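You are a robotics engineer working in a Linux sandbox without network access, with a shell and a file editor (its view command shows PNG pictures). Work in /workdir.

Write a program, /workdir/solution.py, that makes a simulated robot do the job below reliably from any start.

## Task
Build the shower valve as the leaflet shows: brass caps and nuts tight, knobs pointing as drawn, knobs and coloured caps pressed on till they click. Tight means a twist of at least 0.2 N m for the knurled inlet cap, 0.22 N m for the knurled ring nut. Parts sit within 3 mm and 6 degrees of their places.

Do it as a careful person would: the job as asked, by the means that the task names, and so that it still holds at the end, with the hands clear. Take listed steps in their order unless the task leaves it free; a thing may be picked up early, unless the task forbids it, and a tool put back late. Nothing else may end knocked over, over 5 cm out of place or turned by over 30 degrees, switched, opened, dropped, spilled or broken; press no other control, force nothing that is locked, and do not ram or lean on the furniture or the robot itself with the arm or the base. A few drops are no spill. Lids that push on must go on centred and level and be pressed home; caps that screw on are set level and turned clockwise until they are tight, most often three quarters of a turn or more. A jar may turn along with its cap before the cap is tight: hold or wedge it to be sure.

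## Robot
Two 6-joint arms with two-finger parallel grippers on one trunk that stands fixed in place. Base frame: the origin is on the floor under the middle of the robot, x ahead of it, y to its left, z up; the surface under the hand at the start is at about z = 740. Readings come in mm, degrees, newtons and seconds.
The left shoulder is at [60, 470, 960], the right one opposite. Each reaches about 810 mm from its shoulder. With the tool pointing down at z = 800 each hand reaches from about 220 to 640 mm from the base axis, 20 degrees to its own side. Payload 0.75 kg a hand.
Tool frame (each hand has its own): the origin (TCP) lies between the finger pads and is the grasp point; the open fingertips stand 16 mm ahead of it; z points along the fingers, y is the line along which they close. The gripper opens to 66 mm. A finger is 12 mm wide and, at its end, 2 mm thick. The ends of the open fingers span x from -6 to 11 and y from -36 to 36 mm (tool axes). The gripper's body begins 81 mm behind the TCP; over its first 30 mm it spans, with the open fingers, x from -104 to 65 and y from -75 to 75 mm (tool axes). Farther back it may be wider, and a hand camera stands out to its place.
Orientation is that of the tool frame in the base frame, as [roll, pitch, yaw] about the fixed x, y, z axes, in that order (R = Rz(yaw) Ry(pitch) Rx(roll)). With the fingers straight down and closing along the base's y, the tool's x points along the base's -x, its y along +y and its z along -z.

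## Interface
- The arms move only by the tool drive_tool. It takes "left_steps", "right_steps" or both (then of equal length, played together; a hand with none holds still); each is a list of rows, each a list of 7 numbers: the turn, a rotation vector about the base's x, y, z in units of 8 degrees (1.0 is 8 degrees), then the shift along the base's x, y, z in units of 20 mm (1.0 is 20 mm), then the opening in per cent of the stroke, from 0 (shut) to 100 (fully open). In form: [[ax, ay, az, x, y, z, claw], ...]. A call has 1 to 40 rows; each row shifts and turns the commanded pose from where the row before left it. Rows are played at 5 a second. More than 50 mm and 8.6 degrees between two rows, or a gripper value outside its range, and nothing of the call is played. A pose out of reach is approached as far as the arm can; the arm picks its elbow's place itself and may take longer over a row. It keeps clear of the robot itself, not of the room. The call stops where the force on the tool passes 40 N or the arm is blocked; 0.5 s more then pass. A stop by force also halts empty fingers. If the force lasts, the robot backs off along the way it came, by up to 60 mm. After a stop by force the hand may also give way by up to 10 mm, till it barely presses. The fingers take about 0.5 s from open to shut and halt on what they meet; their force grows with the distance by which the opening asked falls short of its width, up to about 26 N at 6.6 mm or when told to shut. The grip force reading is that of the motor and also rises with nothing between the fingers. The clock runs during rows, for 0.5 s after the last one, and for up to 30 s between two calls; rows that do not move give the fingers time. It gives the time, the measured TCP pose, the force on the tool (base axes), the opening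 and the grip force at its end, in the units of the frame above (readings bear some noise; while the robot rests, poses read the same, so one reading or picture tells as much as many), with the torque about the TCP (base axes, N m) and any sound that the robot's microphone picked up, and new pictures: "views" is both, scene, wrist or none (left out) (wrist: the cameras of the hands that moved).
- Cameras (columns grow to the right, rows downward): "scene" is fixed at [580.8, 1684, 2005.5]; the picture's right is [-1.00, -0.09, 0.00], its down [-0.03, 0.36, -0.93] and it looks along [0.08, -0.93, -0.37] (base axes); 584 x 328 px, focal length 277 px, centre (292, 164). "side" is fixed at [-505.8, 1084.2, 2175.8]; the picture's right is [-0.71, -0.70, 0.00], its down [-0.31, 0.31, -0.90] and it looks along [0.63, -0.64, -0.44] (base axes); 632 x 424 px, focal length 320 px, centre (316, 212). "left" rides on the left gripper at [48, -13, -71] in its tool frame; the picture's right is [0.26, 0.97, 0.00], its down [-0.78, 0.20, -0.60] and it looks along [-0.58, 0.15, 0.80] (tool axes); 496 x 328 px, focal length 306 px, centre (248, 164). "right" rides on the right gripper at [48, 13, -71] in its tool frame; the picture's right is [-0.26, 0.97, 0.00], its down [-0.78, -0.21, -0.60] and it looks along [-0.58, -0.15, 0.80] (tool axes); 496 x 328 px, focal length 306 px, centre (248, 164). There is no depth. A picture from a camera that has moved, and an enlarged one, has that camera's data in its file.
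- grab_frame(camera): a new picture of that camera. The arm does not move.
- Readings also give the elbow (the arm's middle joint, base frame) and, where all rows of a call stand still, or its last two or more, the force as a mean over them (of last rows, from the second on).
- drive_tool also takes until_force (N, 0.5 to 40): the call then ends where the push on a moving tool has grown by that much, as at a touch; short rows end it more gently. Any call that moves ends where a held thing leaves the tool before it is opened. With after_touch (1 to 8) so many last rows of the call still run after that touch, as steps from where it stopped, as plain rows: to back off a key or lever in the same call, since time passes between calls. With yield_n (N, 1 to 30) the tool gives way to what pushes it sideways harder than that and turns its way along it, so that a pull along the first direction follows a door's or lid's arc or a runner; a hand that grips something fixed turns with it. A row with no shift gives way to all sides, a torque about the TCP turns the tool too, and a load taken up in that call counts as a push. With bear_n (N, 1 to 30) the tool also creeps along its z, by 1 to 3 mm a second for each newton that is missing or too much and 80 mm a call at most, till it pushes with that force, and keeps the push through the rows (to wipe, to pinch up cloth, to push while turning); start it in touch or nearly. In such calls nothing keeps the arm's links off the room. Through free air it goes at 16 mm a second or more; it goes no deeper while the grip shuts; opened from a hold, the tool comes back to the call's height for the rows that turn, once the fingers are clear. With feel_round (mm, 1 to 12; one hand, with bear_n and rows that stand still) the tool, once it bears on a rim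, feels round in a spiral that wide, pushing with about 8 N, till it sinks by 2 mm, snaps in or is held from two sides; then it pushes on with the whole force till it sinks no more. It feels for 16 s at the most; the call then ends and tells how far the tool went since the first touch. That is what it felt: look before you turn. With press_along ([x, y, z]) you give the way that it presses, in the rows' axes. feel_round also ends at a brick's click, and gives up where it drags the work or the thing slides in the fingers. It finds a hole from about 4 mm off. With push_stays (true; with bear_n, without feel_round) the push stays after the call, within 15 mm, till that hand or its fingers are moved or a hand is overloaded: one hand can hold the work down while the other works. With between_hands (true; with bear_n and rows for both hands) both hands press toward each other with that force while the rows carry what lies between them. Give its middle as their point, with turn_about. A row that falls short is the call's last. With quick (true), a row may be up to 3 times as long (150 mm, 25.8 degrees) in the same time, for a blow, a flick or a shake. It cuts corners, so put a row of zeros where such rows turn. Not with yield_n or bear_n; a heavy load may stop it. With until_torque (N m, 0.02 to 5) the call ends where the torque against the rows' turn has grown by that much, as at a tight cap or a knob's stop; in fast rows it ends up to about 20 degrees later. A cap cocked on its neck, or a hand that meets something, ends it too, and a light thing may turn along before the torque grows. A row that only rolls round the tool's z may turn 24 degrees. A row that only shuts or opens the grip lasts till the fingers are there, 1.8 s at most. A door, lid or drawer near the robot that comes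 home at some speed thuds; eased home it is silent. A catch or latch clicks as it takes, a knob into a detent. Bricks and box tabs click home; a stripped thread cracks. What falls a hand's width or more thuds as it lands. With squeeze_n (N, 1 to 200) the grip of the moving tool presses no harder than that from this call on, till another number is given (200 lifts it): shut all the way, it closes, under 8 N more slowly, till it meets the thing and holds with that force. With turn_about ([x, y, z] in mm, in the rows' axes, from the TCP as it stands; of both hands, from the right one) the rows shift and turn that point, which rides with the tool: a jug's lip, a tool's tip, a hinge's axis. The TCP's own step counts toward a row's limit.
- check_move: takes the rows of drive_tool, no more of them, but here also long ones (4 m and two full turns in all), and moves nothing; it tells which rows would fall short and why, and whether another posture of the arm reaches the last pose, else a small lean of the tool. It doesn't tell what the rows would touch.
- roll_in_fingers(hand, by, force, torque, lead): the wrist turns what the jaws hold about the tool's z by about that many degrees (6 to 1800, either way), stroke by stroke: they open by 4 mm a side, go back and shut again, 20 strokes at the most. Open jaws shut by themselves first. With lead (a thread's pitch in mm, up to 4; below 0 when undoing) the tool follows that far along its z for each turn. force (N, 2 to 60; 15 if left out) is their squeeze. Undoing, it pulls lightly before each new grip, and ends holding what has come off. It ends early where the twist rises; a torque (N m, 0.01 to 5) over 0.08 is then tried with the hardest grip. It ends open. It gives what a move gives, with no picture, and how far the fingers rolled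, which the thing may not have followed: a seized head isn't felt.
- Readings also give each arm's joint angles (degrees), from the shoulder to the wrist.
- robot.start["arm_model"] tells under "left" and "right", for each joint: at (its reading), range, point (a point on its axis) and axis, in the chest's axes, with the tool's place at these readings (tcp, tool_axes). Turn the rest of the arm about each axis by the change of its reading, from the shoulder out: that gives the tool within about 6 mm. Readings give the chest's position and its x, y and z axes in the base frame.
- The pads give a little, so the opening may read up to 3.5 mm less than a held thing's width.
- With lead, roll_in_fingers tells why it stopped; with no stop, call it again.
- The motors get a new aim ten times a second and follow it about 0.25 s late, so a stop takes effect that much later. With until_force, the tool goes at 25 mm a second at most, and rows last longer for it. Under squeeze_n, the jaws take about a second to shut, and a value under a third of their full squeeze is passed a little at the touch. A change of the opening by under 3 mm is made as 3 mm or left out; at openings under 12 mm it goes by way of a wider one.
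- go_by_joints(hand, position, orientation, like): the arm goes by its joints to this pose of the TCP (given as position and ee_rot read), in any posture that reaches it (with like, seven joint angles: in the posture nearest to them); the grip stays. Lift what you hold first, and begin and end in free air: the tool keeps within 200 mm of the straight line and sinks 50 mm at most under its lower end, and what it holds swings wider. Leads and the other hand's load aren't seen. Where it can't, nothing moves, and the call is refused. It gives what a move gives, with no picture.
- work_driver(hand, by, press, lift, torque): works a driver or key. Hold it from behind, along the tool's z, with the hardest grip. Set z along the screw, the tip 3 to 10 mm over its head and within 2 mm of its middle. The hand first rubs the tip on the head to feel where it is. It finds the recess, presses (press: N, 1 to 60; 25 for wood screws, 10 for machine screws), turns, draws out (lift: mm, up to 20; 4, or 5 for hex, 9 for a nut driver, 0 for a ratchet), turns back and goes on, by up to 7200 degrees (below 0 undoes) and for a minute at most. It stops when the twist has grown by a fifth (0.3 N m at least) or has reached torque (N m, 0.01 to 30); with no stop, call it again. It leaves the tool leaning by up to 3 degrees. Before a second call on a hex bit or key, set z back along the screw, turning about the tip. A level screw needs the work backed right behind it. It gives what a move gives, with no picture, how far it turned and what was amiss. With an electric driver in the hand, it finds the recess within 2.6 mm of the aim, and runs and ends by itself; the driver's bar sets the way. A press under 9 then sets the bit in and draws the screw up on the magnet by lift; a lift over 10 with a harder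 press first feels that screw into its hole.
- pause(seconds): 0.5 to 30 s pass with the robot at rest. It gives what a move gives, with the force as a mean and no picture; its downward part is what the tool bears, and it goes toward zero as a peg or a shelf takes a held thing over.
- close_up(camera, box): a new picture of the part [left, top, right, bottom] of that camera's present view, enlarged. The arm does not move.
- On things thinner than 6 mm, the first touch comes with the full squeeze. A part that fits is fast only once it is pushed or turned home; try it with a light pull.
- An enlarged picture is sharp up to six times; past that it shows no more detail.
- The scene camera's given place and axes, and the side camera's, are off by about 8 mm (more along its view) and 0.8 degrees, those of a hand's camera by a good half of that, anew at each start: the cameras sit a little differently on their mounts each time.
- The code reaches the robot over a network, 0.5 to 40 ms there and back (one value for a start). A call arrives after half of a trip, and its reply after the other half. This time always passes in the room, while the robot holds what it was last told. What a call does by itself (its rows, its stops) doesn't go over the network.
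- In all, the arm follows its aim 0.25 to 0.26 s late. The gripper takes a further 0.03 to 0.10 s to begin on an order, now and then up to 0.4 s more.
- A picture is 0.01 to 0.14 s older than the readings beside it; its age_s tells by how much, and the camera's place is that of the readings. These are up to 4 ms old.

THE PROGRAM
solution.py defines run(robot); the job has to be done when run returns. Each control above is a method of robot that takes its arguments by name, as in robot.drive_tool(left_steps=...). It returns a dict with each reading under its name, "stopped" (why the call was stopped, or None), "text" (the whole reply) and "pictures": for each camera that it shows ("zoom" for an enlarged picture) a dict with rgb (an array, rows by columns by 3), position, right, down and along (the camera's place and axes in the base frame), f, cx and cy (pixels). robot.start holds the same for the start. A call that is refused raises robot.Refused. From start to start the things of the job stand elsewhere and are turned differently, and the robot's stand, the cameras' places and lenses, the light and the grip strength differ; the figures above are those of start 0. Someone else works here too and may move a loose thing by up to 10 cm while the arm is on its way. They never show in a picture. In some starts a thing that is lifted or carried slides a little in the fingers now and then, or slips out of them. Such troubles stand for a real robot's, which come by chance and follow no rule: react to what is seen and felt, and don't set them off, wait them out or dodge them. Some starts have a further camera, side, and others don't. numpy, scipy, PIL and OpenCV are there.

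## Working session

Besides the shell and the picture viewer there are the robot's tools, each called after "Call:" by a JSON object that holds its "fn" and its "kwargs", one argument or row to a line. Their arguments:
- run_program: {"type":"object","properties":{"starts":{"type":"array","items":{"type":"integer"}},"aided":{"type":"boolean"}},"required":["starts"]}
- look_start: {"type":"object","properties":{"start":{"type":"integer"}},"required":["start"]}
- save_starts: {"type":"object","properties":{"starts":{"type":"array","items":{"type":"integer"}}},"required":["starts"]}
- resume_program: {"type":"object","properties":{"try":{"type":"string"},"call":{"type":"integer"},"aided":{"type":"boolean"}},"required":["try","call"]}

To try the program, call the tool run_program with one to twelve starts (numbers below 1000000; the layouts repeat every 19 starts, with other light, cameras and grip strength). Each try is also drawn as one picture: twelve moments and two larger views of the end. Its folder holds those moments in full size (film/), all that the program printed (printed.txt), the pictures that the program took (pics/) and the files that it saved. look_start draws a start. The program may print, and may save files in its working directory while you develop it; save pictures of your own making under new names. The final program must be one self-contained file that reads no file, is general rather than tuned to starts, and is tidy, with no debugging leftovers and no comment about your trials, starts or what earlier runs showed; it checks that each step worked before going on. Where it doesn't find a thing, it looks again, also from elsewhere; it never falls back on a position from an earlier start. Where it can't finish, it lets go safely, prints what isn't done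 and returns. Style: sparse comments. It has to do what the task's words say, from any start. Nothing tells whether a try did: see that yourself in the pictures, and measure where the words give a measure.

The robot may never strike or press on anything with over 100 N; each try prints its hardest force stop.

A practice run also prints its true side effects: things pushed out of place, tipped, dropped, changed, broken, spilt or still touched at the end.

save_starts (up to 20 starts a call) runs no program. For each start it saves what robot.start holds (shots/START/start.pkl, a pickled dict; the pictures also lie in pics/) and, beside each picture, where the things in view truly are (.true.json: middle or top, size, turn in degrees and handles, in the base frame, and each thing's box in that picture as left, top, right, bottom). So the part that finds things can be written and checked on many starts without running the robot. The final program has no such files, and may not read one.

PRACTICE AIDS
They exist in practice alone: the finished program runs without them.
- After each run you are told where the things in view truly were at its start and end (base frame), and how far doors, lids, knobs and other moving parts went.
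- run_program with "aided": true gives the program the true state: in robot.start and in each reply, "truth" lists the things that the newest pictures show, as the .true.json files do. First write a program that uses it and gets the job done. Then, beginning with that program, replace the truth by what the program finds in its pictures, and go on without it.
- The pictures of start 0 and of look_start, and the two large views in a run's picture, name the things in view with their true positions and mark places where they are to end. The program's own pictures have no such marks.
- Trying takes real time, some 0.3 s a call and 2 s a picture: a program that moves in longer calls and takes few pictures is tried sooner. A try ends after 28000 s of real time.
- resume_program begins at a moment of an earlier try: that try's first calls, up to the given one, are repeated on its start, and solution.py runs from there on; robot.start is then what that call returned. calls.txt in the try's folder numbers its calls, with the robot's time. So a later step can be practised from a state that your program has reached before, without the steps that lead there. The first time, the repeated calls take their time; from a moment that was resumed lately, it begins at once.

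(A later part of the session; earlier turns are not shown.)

Call:
{"fn": "run_program", "kwargs": {
  "starts": [103,104,105,106,107,108,109,110],
  "aided": true
}}

```text
start 103: the program ran to its end; ended at 1832 s after 1362 calls; force stops 0; side effects: none; picture: runs/033_start103/film.png
truly, at the start (base frame, mm): shower valve body middle [493.0, 55.0, 770.0], turned 169.0 degrees; chrome sleeve middle [472.0, -179.0, 770.0], turned 21.0 degrees; check valve insert middle [457.0, 313.0, 760.0], turned 97.0 degrees; chrome sleeve middle [472.0, -292.0, 770.0], turned -111.0 degrees; thermostat cartridge middle [473.0, 397.0, 780.0], turned 22.0 degrees; flow cartridge middle [537.0, 513.0, 758.0], turned -5.0 degrees; stop ring middle [614.0, 328.0, 753.0], turned -174.0 degrees; cover plate middle [562.0, -244.0, 760.0], turned -90.0 degrees; knurled inlet cap middle [635.0, 226.0, 754.0], turned 88.0 degrees; knurled inlet cap middle [407.0, 297.0, 760.0], turned 152.0 degrees; knurled ring nut middle [462.0, 202.0, 756.0], turned 177.0 degrees; knurled ring nut middle [533.0, 305.0, 756.0], turned -99.0 degrees; temperature knob middle [533.0, -366.0, 764.0], turned -42.0 degrees; lever knob middle [378.0, -248.0, 764.0], turned -179.0 degrees; index cap middle [414.0, -357.0, 755.0], turned -117.0 degrees; valve parts board middle [480.0, 325.0, 744.0], turned -90.0 degrees
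truly, at the end (base frame, mm): shower valve body middle [430.0, -43.0, 770.0], turned 179.0 degrees; chrome sleeve middle [391.0, -38.0, 797.0], turned 42.0 degrees; chrome sleeve middle [467.0, -40.0, 797.0], turned -104.0 degrees; thermostat cartridge middle [468.0, -39.0, 807.0], turned 178.0 degrees; flow cartridge middle [391.0, -37.0, 807.0], turned 177.0 degrees; stop ring middle [468.0, -40.0, 823.0], turned 102.0 degrees; cover plate middle [429.0, -39.0, 792.0], turned 179.0 degrees; knurled inlet cap middle [328.0, -37.0, 782.0], turned -6.0 degrees; temperature knob middle [468.0, -37.0, 837.0], turned 177.0 degrees; lever knob middle [392.0, -26.0, 837.0], turned 179.0 degrees; index cap middle [468.0, -39.0, 853.0], turned -42.0 degrees; index cap middle [391.0, -37.0, 853.0], turned -83.0 degrees; valve parts board middle [480.0, 325.0, 744.0], turned -90.0 degrees; valve trim board middle [472.0, -243.0, 748.0], turned -90.0 degrees; red plug middle [674.0, -443.0, 754.0], turned -90.0 degrees; blue plug middle [672.0, 483.0, 754.0], turned -90.0 degrees
16 steps 1832 s

start 104: the program ran to its end; ended at 1648 s after 1280 calls; force stops 1, the hardest at 40 N; side effects: none; picture: runs/033_start104/film.png
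truly, at the start (base frame, mm): shower valve body middle [397.0, 93.0, 770.0], turned -57.0 degrees; check valve insert middle [355.0, 399.0, 760.0], turned 147.0 degrees; chrome sleeve middle [393.0, -156.0, 770.0], turned -160.0 degrees; check valve insert middle [492.0, 401.0, 760.0], turned 56.0 degrees; chrome sleeve middle [390.0, -252.0, 770.0], turned -65.0 degrees; thermostat cartridge middle [408.0, 552.0, 780.0], turned 63.0 degrees; flow cartridge middle [402.0, 422.0, 780.0], turned 28.0 degrees; stop ring middle [474.0, 540.0, 753.0], turned -69.0 degrees; cover plate middle [470.0, -185.0, 760.0], turned -90.0 degrees; knurled inlet cap middle [471.0, 455.0, 760.0], turned 150.0 degrees; knurled inlet cap middle [359.0, 327.0, 760.0], turned -135.0 degrees; knurled ring nut middle [295.0, 539.0, 756.0], turned -141.0 degrees; knurled ring nut middle [289.0, 472.0, 756.0], turned -92.0 degrees; temperature knob middle [300.0, -105.0, 764.0], turned -90.0 degrees; lever knob middle [268.0, -184.0, 764.0], turned -45.0 degrees; index cap middle [368.0, -84.0, 755.0], turned -138.0 degrees
truly, at the end (base frame, mm): shower valve body middle [316.0, 37.0, 770.0], turned -23.0 degrees; chrome sleeve middle [349.0, 17.0, 797.0], turned -146.0 degrees; chrome sleeve middle [279.0, 48.0, 797.0], turned -23.0 degrees; thermostat cartridge middle [280.0, 48.0, 807.0], turned -24.0 degrees; flow cartridge middle [349.0, 18.0, 807.0], turned -25.0 degrees; stop ring middle [280.0, 49.0, 823.0], turned -100.0 degrees; cover plate middle [314.0, 31.0, 792.0], turned -23.0 degrees; knurled inlet cap middle [221.0, 74.0, 782.0], turned 105.0 degrees; knurled inlet cap middle [408.0, -7.0, 782.0], turned -170.0 degrees; knurled ring nut middle [279.0, 48.0, 800.0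], turned 176.0 degrees; knurled ring nut middle [349.0, 18.0, 800.0], turned -116.0 degrees; temperature knob middle [279.0, 46.0, 837.0], turned -24.0 degrees; lever knob middle [345.0, 8.0, 837.0], turned -26.0 degrees; index cap middle [280.0, 48.0, 853.0], turned 176.0 degrees; index cap middle [349.0, 18.0, 853.0], turned 157.0 degrees; valve parts board middle [371.0, 442.0, 744.0], turned -92.0 degrees
16 steps 1648 s

start 105: the program ran to its end; ended at 1117 s after 756 calls; force stops 0; side effects: none; picture: runs/033_start105/film.png
truly, at the start (base frame, mm): shower valve body middle [422.0, 48.0, 770.0], turned -168.0 degrees; check valve insert middle [264.0, 204.0, 760.0], turned -72.0 degrees; chrome sleeve middle [288.0, -192.0, 770.0], turned 106.0 degrees; check valve insert middle [237.0, 454.0, 752.0], turned -175.0 degrees; chrome sleeve middle [365.0, -247.0, 770.0], turned -79.0 degrees; thermostat cartridge middle [506.0, 375.0, 780.0], turned -48.0 degrees; flow cartridge middle [487.0, 511.0, 754.0], turned 55.0 degrees; stop ring middle [402.0, 390.0, 753.0], turned 87.0 degrees; cover plate middle [470.0, -285.0, 760.0], turned -90.0 degrees; knurled inlet cap middle [220.0, 308.0, 754.0], turned -173.0 degrees; knurled inlet cap middle [503.0, 218.0, 760.0], turned -172.0 degrees; knurled ring nut middle [359.0, 285.0, 756.0], turned 98.0 degrees; knurled ring nut middle [376.0, 213.0, 756.0], turned -59.0 degrees; temperature knob middle [352.0, -424.0, 761.0], turned -22.0 degrees; lever knob middle [291.0, -285.0, 764.0], turned -90.0 degrees; index cap middle [465.0, -153.0, 747.0], turned -172.0 degrees
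truly, at the end (base frame, mm): shower valve body middle [348.0, 67.0, 770.0], turned -152.0 degrees; chrome sleeve middle [288.0, -192.0, 770.0], turned 106.0 degrees; chrome sleeve middle [365.0, -247.0, 770.0], turned -79.0 degrees; thermostat cartridge middle [379.0, 89.0, 808.0], turned -152.0 degrees; flow cartridge middle [486.0, 510.0, 754.0], turned 56.0 degrees; stop ring middle [402.0, 390.0, 753.0], turned 87.0 degrees; cover plate middle [470.0, -285.0, 760.0], turned -90.0 degrees; knurled inlet cap middle [256.0, 23.0, 782.0], turned 17.0 degrees; knurled inlet cap middle [436.0, 119.0, 782.0], turned 134.0 degrees; knurled ring nut middle [359.0, 285.0, 756.0], turned 98.0 degrees; knurled ring nut middle [376.0, 213.0, 756.0], turned -59.0 degrees; temperature knob middle [352.0, -424.0, 761.0], turned -22.0 degrees; lever knob middle [291.0, -285.0, 764.0], turned -90.0 degrees; index cap middle [465.0, -153.0, 747.0], turned -172.0 degrees; blue plug middle [572.0, 483.0, 754.0], turned -90.0 degrees; blue plug middle [572.0, 441.0, 754.0], turned -90.0 degrees
5 steps 1117 s

start 106: the program ran to its end; ended at 2601 s after 1945 calls; force stops 1, the hardest at 40 N; side effects: none; picture: runs/033_start106/film.png
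truly, at the start (base frame, mm): shower valve body middle [536.0, -55.0, 770.0], turned 84.0 degrees; check valve insert middle [553.0, 195.0, 760.0], turned 163.0 degrees; chrome sleeve middle [520.0, -522.0, 768.0], turned -169.0 degrees; check valve insert middle [348.0, 211.0, 760.0], turned 42.0 degrees; chrome sleeve middle [558.0, -264.0, 770.0], turned 115.0 degrees; thermostat cartridge middle [464.0, 397.0, 757.0], turned -1.0 degrees; flow cartridge middle [593.0, 329.0, 780.0], turned -29.0 degrees; stop ring middle [392.0, 209.0, 753.0], turned -147.0 degrees; cover plate middle [570.0, -385.0, 760.0], turned -90.0 degrees; knurled inlet cap middle [382.0, 74.0, 754.0], turned 179.0 degrees; knurled inlet cap middle [384.0, 144.0, 760.0], turned -140.0 degrees; knurled ring nut middle [518.0, 295.0, 756.0], turned -131.0 degrees; knurled ring nut middle [503.0, 137.0, 756.0], turned 102.0 degrees; temperature knob middle [412.0, -293.0, 764.0], turned -68.0 degrees; lever knob middle [391.0, -385.0, 764.0], turned -90.0 degrees; valve parts board middle [480.0, 225.0, 744.0], turned -90.0 degrees
truly, at the end (base frame, mm): shower valve body middle [430.0, -179.0, 770.0], turned 7.0 degrees; check valve insert middle [329.0, -196.0, 778.0], turned -174.0 degrees; chrome sleeve middle [468.0, -180.0, 797.0], turned -101.0 degrees; check valve insert middle [532.0, -171.0, 778.0], turned -62.0 degrees; chrome sleeve middle [392.0, -188.0, 797.0], turned 137.0 degrees; thermostat cartridge middle [393.0, -188.0, 807.0], turned 6.0 degrees; flow cartridge middle [468.0, -179.0, 807.0], turned 8.0 degrees; stop ring middle [394.0, -188.0, 823.0], turned -179.0 degrees; cover plate middle [430.0, -184.0, 792.0], turned 7.0 degrees; knurled inlet cap middle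 [532.0, -171.0, 782.0], turned 177.0 degrees; knurled inlet cap middle [329.0, -196.0, 782.0], turned 178.0 degrees; knurled ring nut middle [468.0, -179.0, 800.0], turned 112.0 degrees; knurled ring nut middle [393.0, -188.0, 800.0], turned 2.0 degrees; temperature knob middle [394.0, -190.0, 837.0], turned 7.0 degrees; lever knob middle [469.0, -190.0, 837.0], turned 6.0 degrees; index cap middle [468.0, -179.0, 853.0], turned 113.0 degrees
16 steps 2601 s

start 107: the program ran to its end; ended at 1794 s after 1412 calls; force stops 2, the hardest at 40 N; side effects: none; picture: runs/033_start107/film.png
truly, at the start (base frame, mm): shower valve body middle [371.0, -149.0, 770.0], turned -179.0 degrees; check valve insert middle [473.0, 146.0, 760.0], turned 99.0 degrees; chrome sleeve middle [267.0, -311.0, 770.0], turned -82.0 degrees; check valve insert middle [375.0, 213.0, 760.0], turned 78.0 degrees; chrome sleeve middle [267.0, -504.0, 770.0], turned -49.0 degrees; thermostat cartridge middle [500.0, 310.0, 780.0], turned 53.0 degrees; flow cartridge middle [247.0, 135.0, 780.0], turned -70.0 degrees; stop ring middle [470.0, 226.0, 753.0], turned -80.0 degrees; cover plate middle [463.0, -398.0, 760.0], turned -85.0 degrees; knurled inlet cap middle [324.0, 349.0, 760.0], turned 52.0 degrees; knurled inlet cap middle [510.0, 256.0, 760.0], turned 180.0 degrees; knurled ring nut middle [392.0, 317.0, 756.0], turned 78.0 degrees; knurled ring nut middle [322.0, 132.0, 756.0], turned 99.0 degrees; temperature knob middle [293.0, -387.0, 764.0], turned -6.0 degrees; lever knob middle [398.0, -484.0, 764.0], turned 13.0 degrees; valve parts board middle [380.0, 225.0, 744.0], turned -90.0 degrees
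truly, at the end (base frame, mm): shower valve body middle [331.0, -103.0, 770.0], turned -173.0 degrees; chrome sleeve middle [292.0, -103.0, 797.0], turned -61.0 degrees; chrome sleeve middle [368.0, -94.0, 797.0], turned 20.0 degrees; thermostat cartridge middle [369.0, -93.0, 807.0], turned -174.0 degrees; flow cartridge middle [293.0, -103.0, 807.0], turned -174.0 degrees; stop ring middle [369.0, -94.0, 823.0], turned -102.0 degrees; cover plate middle [331.0, -99.0, 792.0], turned -173.0 degrees; knurled inlet cap middle [432.0, -86.0, 782.0], turned 33.0 degrees; knurled inlet cap middle [230.0, -110.0, 782.0], turned 143.0 degrees; knurled ring nut middle [369.0, -94.0, 800.0], turned 2.0 degrees; knurled ring nut middle [293.0, -103.0, 800.0], turned 59.0 degrees; temperature knob middle [369.0, -91.0, 837.0], turned -173.0 degrees; lever knob middle [292.0, -92.0, 837.0], turned -173.0 degrees; index cap middle [293.0, -103.0, 853.0], turned -50.0 degrees; valve trim board middle [373.0, -405.0, 748.0], turned -85.0 degrees; yellow plug middle [574.0, -459.0, 754.0], turned -90.0 degrees
16 steps 1794 s

start 108: the program ran to its end; ended at 1579 s after 1174 calls; force stops 0; side effects: none; picture: runs/033_start108/film.png
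truly, at the start (base frame, mm): shower valve body middle [365.0, 123.0, 770.0], turned 158.0 degrees; check valve insert middle [368.0, 498.0, 760.0], turned -171.0 degrees; chrome sleeve middle [382.0, -129.0, 770.0], turned 97.0 degrees; chrome sleeve middle [259.0, -372.0, 769.0], turned -32.0 degrees; thermostat cartridge middle [464.0, 555.0, 758.0], turned 55.0 degrees; flow cartridge middle [429.0, 299.0, 780.0], turned 27.0 degrees; stop ring middle [409.0, 421.0, 753.0], turned 154.0 degrees; cover plate middle [464.0, -240.0, 760.0], turned -87.0 degrees; knurled inlet cap middle [514.0, 318.0, 760.0], turned 129.0 degrees; knurled inlet cap middle [288.0, 283.0, 760.0], turned 137.0 degrees; knurled ring nut middle [442.0, 510.0, 753.0], turned 91.0 degrees; knurled ring nut middle [295.0, 403.0, 756.0], turned -102.0 degrees; temperature knob middle [300.0, -126.0, 764.0], turned -139.0 degrees; lever knob middle [286.0, -251.0, 764.0], turned -87.0 degrees; index cap middle [325.0, -336.0, 755.0], turned 114.0 degrees; valve parts board middle [380.0, 375.0, 744.0], turned -90.0 degrees
truly, at the end (base frame, mm): shower valve body middle [343.0, -21.0, 770.0], turned 176.0 degrees; chrome sleeve middle [381.0, -19.0, 797.0], turned 107.0 degrees; chrome sleeve middle [305.0, -14.0, 797.0], turned 44.0 degrees; thermostat cartridge middle [381.0, -19.0, 807.0], turned 173.0 degrees; flow cartridge middle [305.0, -14.0, 807.0], turned 175.0 degrees; stop ring middle [381.0, -20.0, 823.0], turned 94.0 degrees; cover plate middle [342.0, -17.0, 792.0], turned 176.0 degrees; knurled inlet cap middle [445.0, -23.0, 782.0], turned 53.0 degrees; knurled inlet cap middle [242.0, -9.0, 782.0], turned 110.0 degrees; knurled ring nut middle [305.0, -14.0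, 800.0], turned -67.0 degrees; knurled ring nut middle [381.0, -19.0, 800.0], turned 141.0 degrees; temperature knob middle [381.0, -17.0, 837.0], turned 176.0 degrees; lever knob middle [306.0, -3.0, 837.0], turned 175.0 degrees; index cap middle [381.0, -19.0, 853.0], turned 133.0 degrees; index cap middle [305.0, -14.0, 853.0], turned 174.0 degrees; valve parts board middle [380.0, 375.0, 744.0], turned -90.0 degrees
16 steps 1579 s

start 109: the program ran to its end; ended at 1520 s after 1103 calls; force stops 1, the hardest at 40 N; side effects: none; picture: runs/033_start109/film.png
truly, at the start (base frame, mm): shower valve body middle [439.0, 117.0, 770.0], turned 129.0 degrees; check valve insert middle [535.0, 358.0, 760.0], turned 144.0 degrees; chrome sleeve middle [392.0, -116.0, 770.0], turned 60.0 degrees; check valve insert middle [478.0, 357.0, 760.0], turned 149.0 degrees; chrome sleeve middle [430.0, -185.0, 770.0], turned -90.0 degrees; thermostat cartridge middle [398.0, 387.0, 780.0], turned 14.0 degrees; flow cartridge middle [447.0, 245.0, 758.0], turned -51.0 degrees; stop ring middle [459.0, 484.0, 753.0], turned -124.0 degrees; cover plate middle [520.0, -185.0, 760.0], turned -90.0 degrees; knurled inlet cap middle [385.0, 290.0, 756.0], turned -19.0 degrees; knurled inlet cap middle [542.0, 287.0, 756.0], turned 86.0 degrees; knurled ring nut middle [339.0, 549.0, 756.0], turned -43.0 degrees; knurled ring nut middle [337.0, 444.0, 756.0], turned 77.0 degrees; temperature knob middle [444.0, -321.0, 761.0], turned 95.0 degrees; lever knob middle [341.0, -185.0, 764.0], turned -90.0 degrees; index cap middle [337.0, -289.0, 755.0], turned 6.0 degrees
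truly, at the end (base frame, mm): shower valve body middle [371.0, 13.0, 770.0], turned 162.0 degrees; chrome sleeve middle [336.0, 30.0, 797.0], turned 72.0 degrees; chrome sleeve middle [408.0, 5.0, 797.0], turned -68.0 degrees; thermostat cartridge middle [408.0, 6.0, 807.0], turned 156.0 degrees; flow cartridge middle [336.0, 30.0, 807.0], turned 161.0 degrees; stop ring middle [407.0, 6.0, 823.0], turned -117.0 degrees; cover plate middle [372.0, 16.0, 792.0], turned 162.0 degrees; knurled inlet cap middle [275.0, 50.0, 782.0], turned 30.0 degrees; knurled inlet cap middle [469.0, -15.0, 782.0], turned 79.0 degrees; knurled ring nut middle [408.0, 6.0, 800.0], turned -112.0 degrees; knurled ring nut middle [336.0, 30.0, 800.0], turned 82.0 degrees; temperature knob middle [408.0, 8.0, 837.0], turned 164.0 degrees; lever knob middle [340.0, 40.0, 837.0], turned 162.0 degrees; index cap middle [408.0, 6.0, 853.0], turned -19.0 degrees; index cap middle [336.0, 30.0, 853.0], turned 28.0 degrees; valve parts board middle [430.0, 425.0, 744.0], turned -90.0 degrees
16 steps 1520 s

start 110: the program ran to its end; ended at 1631 s after 1174 calls; force stops 0; side effects: none; picture: runs/033_start110/film.png
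truly, at the start (base frame, mm): shower valve body middle [497.0, -20.0, 770.0], turned -108.0 degrees; check valve insert middle [429.0, 349.0, 760.0], turned -68.0 degrees; chrome sleeve middle [461.0, -222.0, 768.0], turned 163.0 degrees; check valve insert middle [289.0, 380.0, 760.0], turned -124.0 degrees; chrome sleeve middle [441.0, -415.0, 770.0], turned -141.0 degrees; thermostat cartridge middle [319.0, 166.0, 780.0], turned 46.0 degrees; flow cartridge middle [522.0, 191.0, 780.0], turned -31.0 degrees; stop ring middle [553.0, 263.0, 753.0], turned 133.0 degrees; cover plate middle [522.0, -358.0, 760.0], turned -90.0 degrees; knurled inlet cap middle [384.0, 187.0, 760.0], turned 83.0 degrees; knurled inlet cap middle [349.0, 256.0, 760.0], turned -2.0 degrees; knurled ring nut middle [419.0, 403.0, 753.0], turned -139.0 degrees; knurled ring nut middle [442.0, 249.0, 756.0], turned 120.0 degrees; temperature knob middle [393.0, -226.0, 763.0], turned -12.0 degrees; lever knob middle [343.0, -357.0, 764.0], turned -90.0 degrees; index cap middle [408.0, -326.0, 755.0], turned 78.0 degrees
truly, at the end (base frame, mm): shower valve body middle [376.0, -128.0, 770.0], turned 176.0 degrees; chrome sleeve middle [337.0, -121.0, 797.0], turned -171.0 degrees; chrome sleeve middle [413.0, -127.0, 797.0], turned -110.0 degrees; thermostat cartridge middle [413.0, -127.0, 807.0], turned 171.0 degrees; flow cartridge middle [338.0, -121.0, 807.0], turned 176.0 degrees; cover plate middle [375.0, -124.0, 792.0], turned 176.0 degrees; knurled inlet cap middle [274.0, -116.0, 782.0], turned 38.0 degrees; knurled inlet cap middle [478.0, -131.0, 782.0], turned -127.0 degrees; knurled ring nut middle [414.0, -126.0, 800.0], turned 93.0 degrees; temperature knob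 middle [413.0, -124.0, 837.0], turned 176.0 degrees; lever knob middle [339.0, -110.0, 837.0], turned 176.0 degrees; index cap middle [413.0, -127.0, 853.0], turned 102.0 degrees; index cap middle [338.0, -121.0, 853.0], turned 28.0 degrees; valve trim board middle [432.0, -358.0, 748.0], turned -90.0 degrees; valve parts board middle [423.0, 267.0, 744.0], turned -87.0 degrees; red plug middle [624.0, -451.0, 754.0], turned -90.0 degrees
16 steps 1631 s
```

```bash
cd /workdir; ls; ls dev dev/src; wc -l dev/src/*.py
```

```text
dev
pics
runs
shots
solution.py
start0
dev:
__pycache__
build.py
ed.py
exp.py
fit.py
geo_body.py
geo_body2.py
geo_finger.py
geo_parts.py
hooks.py
kin.py
layouts.py
lg
lib0.py
load.py
mont.py
off.py
rundet
runins
sfm0.py
sfm1.py
sm.py
src
stub.py
t_best.py
t_bias.py
t_cal.py
t_col.py
t_crop.py
t_det.py
t_edge.py
t_ins.py
t_map.py
t_mos.py
t_plan.py
t_see.py
t_shift.py
t_tmp.py

dev/src:
a_kin.py
b_arm.py
c_view.py
d_shape.py
e_things.py
ee_search.py
f_calib.py
g_bench.py
h_plan.py
i_job.py
z_run.py
   121 dev/src/a_kin.py
   243 dev/src/b_arm.py
   136 dev/src/c_view.py
   282 dev/src/d_shape.py
   167 dev/src/e_things.py
   160 dev/src/ee_search.py
   115 dev/src/f_calib.py
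   222 dev/src/g_bench.py
   233 dev/src/h_plan.py
   430 dev/src/i_job.py
    14 dev/src/z_run.py
  2123 total
```

```bash
cd /workdir/dev; cat lg; ./lg 033_start105 "body|pre|inspect|follow|effort|HEARD" 220 | tail -60
```

```text
#!/bin/bash
# lg [run glob] [exclude regex of first words] [width]
d=$(ls -d /workdir/runs/${1:-*}* | tail -1); sed 's/  */ /g;s/array//g;s/np.float64//g;s/\[ /[/g;s/ \]/]/g;s/\([0-9]\.[0-9][0-9]\)[0-9]*/\1/g;s/\.0\([],]\)/\1/g;s/^\[\([0-9]*\) t[0-9]*\]/\1/' $d/log.txt | grep -Ev "^[0-9]* (show|KEY|STATE|${2:-zzzz})" | cut -c1-${3:-220}
541 grip 23.7 [0.76 -0.26 -0.38 0.09 0.22 0.09] [-2.6 0.8 3.1]
544 held [-0.48 -0.35 0.17 -0.19 0.09 -0.02] 0.45 23.7
547 held [-0.49 -0.34 0.25 -0.2 0.17 -0.11] 0.48 23.7
556 insert 36.09 [-0.4 1.4 65.3]F0/1 [-0.2 0.6 63.4]F-0/0 [0.3 0.1 55.3]F0/2 p2 [-0.2 -0.1 46.7]F8/4 p2 [0. 0.6 43.3]F12/3 p4 [0.1 0.7 41.2]F18/3 p7 [0.2 0.9 39.]F17/1 p10 [0.4 0.8 38.7]F15/2 p13 [0.3 -0.3 36.1]F14/2 
561 MEASURE thermostat cartridge [-38.75 -0.62 36.01] 0.56 0.0 0.48 [0.63 0.71 0.48 0.61] [(379, 89, 809, -152, 0, 777.0)]
577 MEASURE thermostat cartridge [-38.35 -0.41 34.33] 0.24 -0.52 0.5 [0.64 0.69 0.54 0.61] [(379, 89, 808, -152, 0, 775.0)]
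577 DONE 4 thermostat cartridge
583 plan flow cartridge 107.27 inf False
583 restand False 9.4 55.0 [484.22 433.83 789.13]
589 grip 32.1 [0.11 0.12 -0.01 -0.18 -0.05 -0.29] [1.5 1.5 1.7]
591 TROUBLE Trouble('the grip on the flow cartridge failed') 
602 plan flow cartridge 107.01 inf False
602 restand False 10.57 65.0 [478.07 420.17 793.57]
609 grip 32.2 [-0.55 0.37 0.07 -0.07 -0.35 0.28] [2.2 1.5 3.4]
611 TROUBLE Trouble('the grip on the flow cartridge failed') 
622 plan flow cartridge 106.95 inf False
622 restand False 15.36 55.0 [484.22 433.83 789.13]
629 grip 32.1 [-0.72 0.92 -0.68 -0.61 -0.43 -0.28] [0.7 2.1 4.5]
631 TROUBLE Trouble('the grip on the flow cartridge failed') 
642 plan flow cartridge 107.16 inf False
642 restand False 16.62 65.0 [478.07 420.17 793.57]
651 grip 32.1 [0.14 -0.77 0.19 0.16 -0.31 -0.11] [-1.3 0. 1.5]
653 TROUBLE Trouble('the grip on the flow cartridge failed') 
664 plan flow cartridge 107.06 inf False
664 restand False 21.37 55.0 [484.22 433.83 789.13]
673 grip 32.1 [-0.91 0.15 0.4 -0.2 0.54 -0.15] [1.9 0.7 0.8]
675 TROUBLE Trouble('the grip on the flow cartridge failed') 
686 plan flow cartridge 106.24 inf False
686 restand False 22.49 65.0 [478.07 420.17 793.57]
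692 grip 32.1 [-0.74 -0.12 0.51 -0.09 -0.12 0.04] [0.2 0.3 -0.4]
694 TROUBLE Trouble('the grip on the flow cartridge failed') 
705 plan flow cartridge 107.08 inf False
705 restand False 27.38 55.0 [484.22 433.83 789.13]
713 grip 32.1 [0.44 0.43 0.29 -0.27 -0.22 0.09] [-0.7 0.5 4.3]
715 TROUBLE Trouble('the grip on the flow cartridge failed') 
726 plan flow cartridge 107.26 inf False
726 restand False 28.61 65.0 [478.07 420.17 793.57]
735 grip 32.1 [0.02 -0.02 -0.64 -0.11 -0.71 0.03] [1.5 0.1 0.4]
737 TROUBLE Trouble('the grip on the flow cartridge failed') 
748 plan flow cartridge 106.79 inf False
748 restand False 33.34 55.0 [484.22 433.83 789.13]
754 grip 32.2 [-0.81 -0.03 -0.72 -0. 0.02 0.23] [0.6 1. 2.8]
756 TROUBLE Trouble('the grip on the flow cartridge failed') 
756 FAILED Traceback (most recent call last):
 File "<string>", line 10, in play
 File "/workdir/dev/src/i_job.py", line 410, in complete
 return self.build(step)
 ~~~~~~~~~~^^^^^^
 File "/workdir/dev/src/i_job.py", line 377, in build
 place = self.fetch(arm, step)
 File "/workdir/dev/src/i_job.py", line 344, in fetch
 self.restand(arm, part)
 ~~~~~~~~~~~~^^^^^^^^^^^
 File "/workdir/dev/src/i_job.py", line 137, in restand
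 self.pick(arm, part, grasp)
 ~~~~~~~~~^^^^^^^^^^^^^^^^^^
 File "/workdir/dev/src/i_job.py", line 79, in pick
 raise Trouble(f"the grip on the {kind.name} failed")
<run_path>.Trouble: the grip on the flow cartridge failed
```

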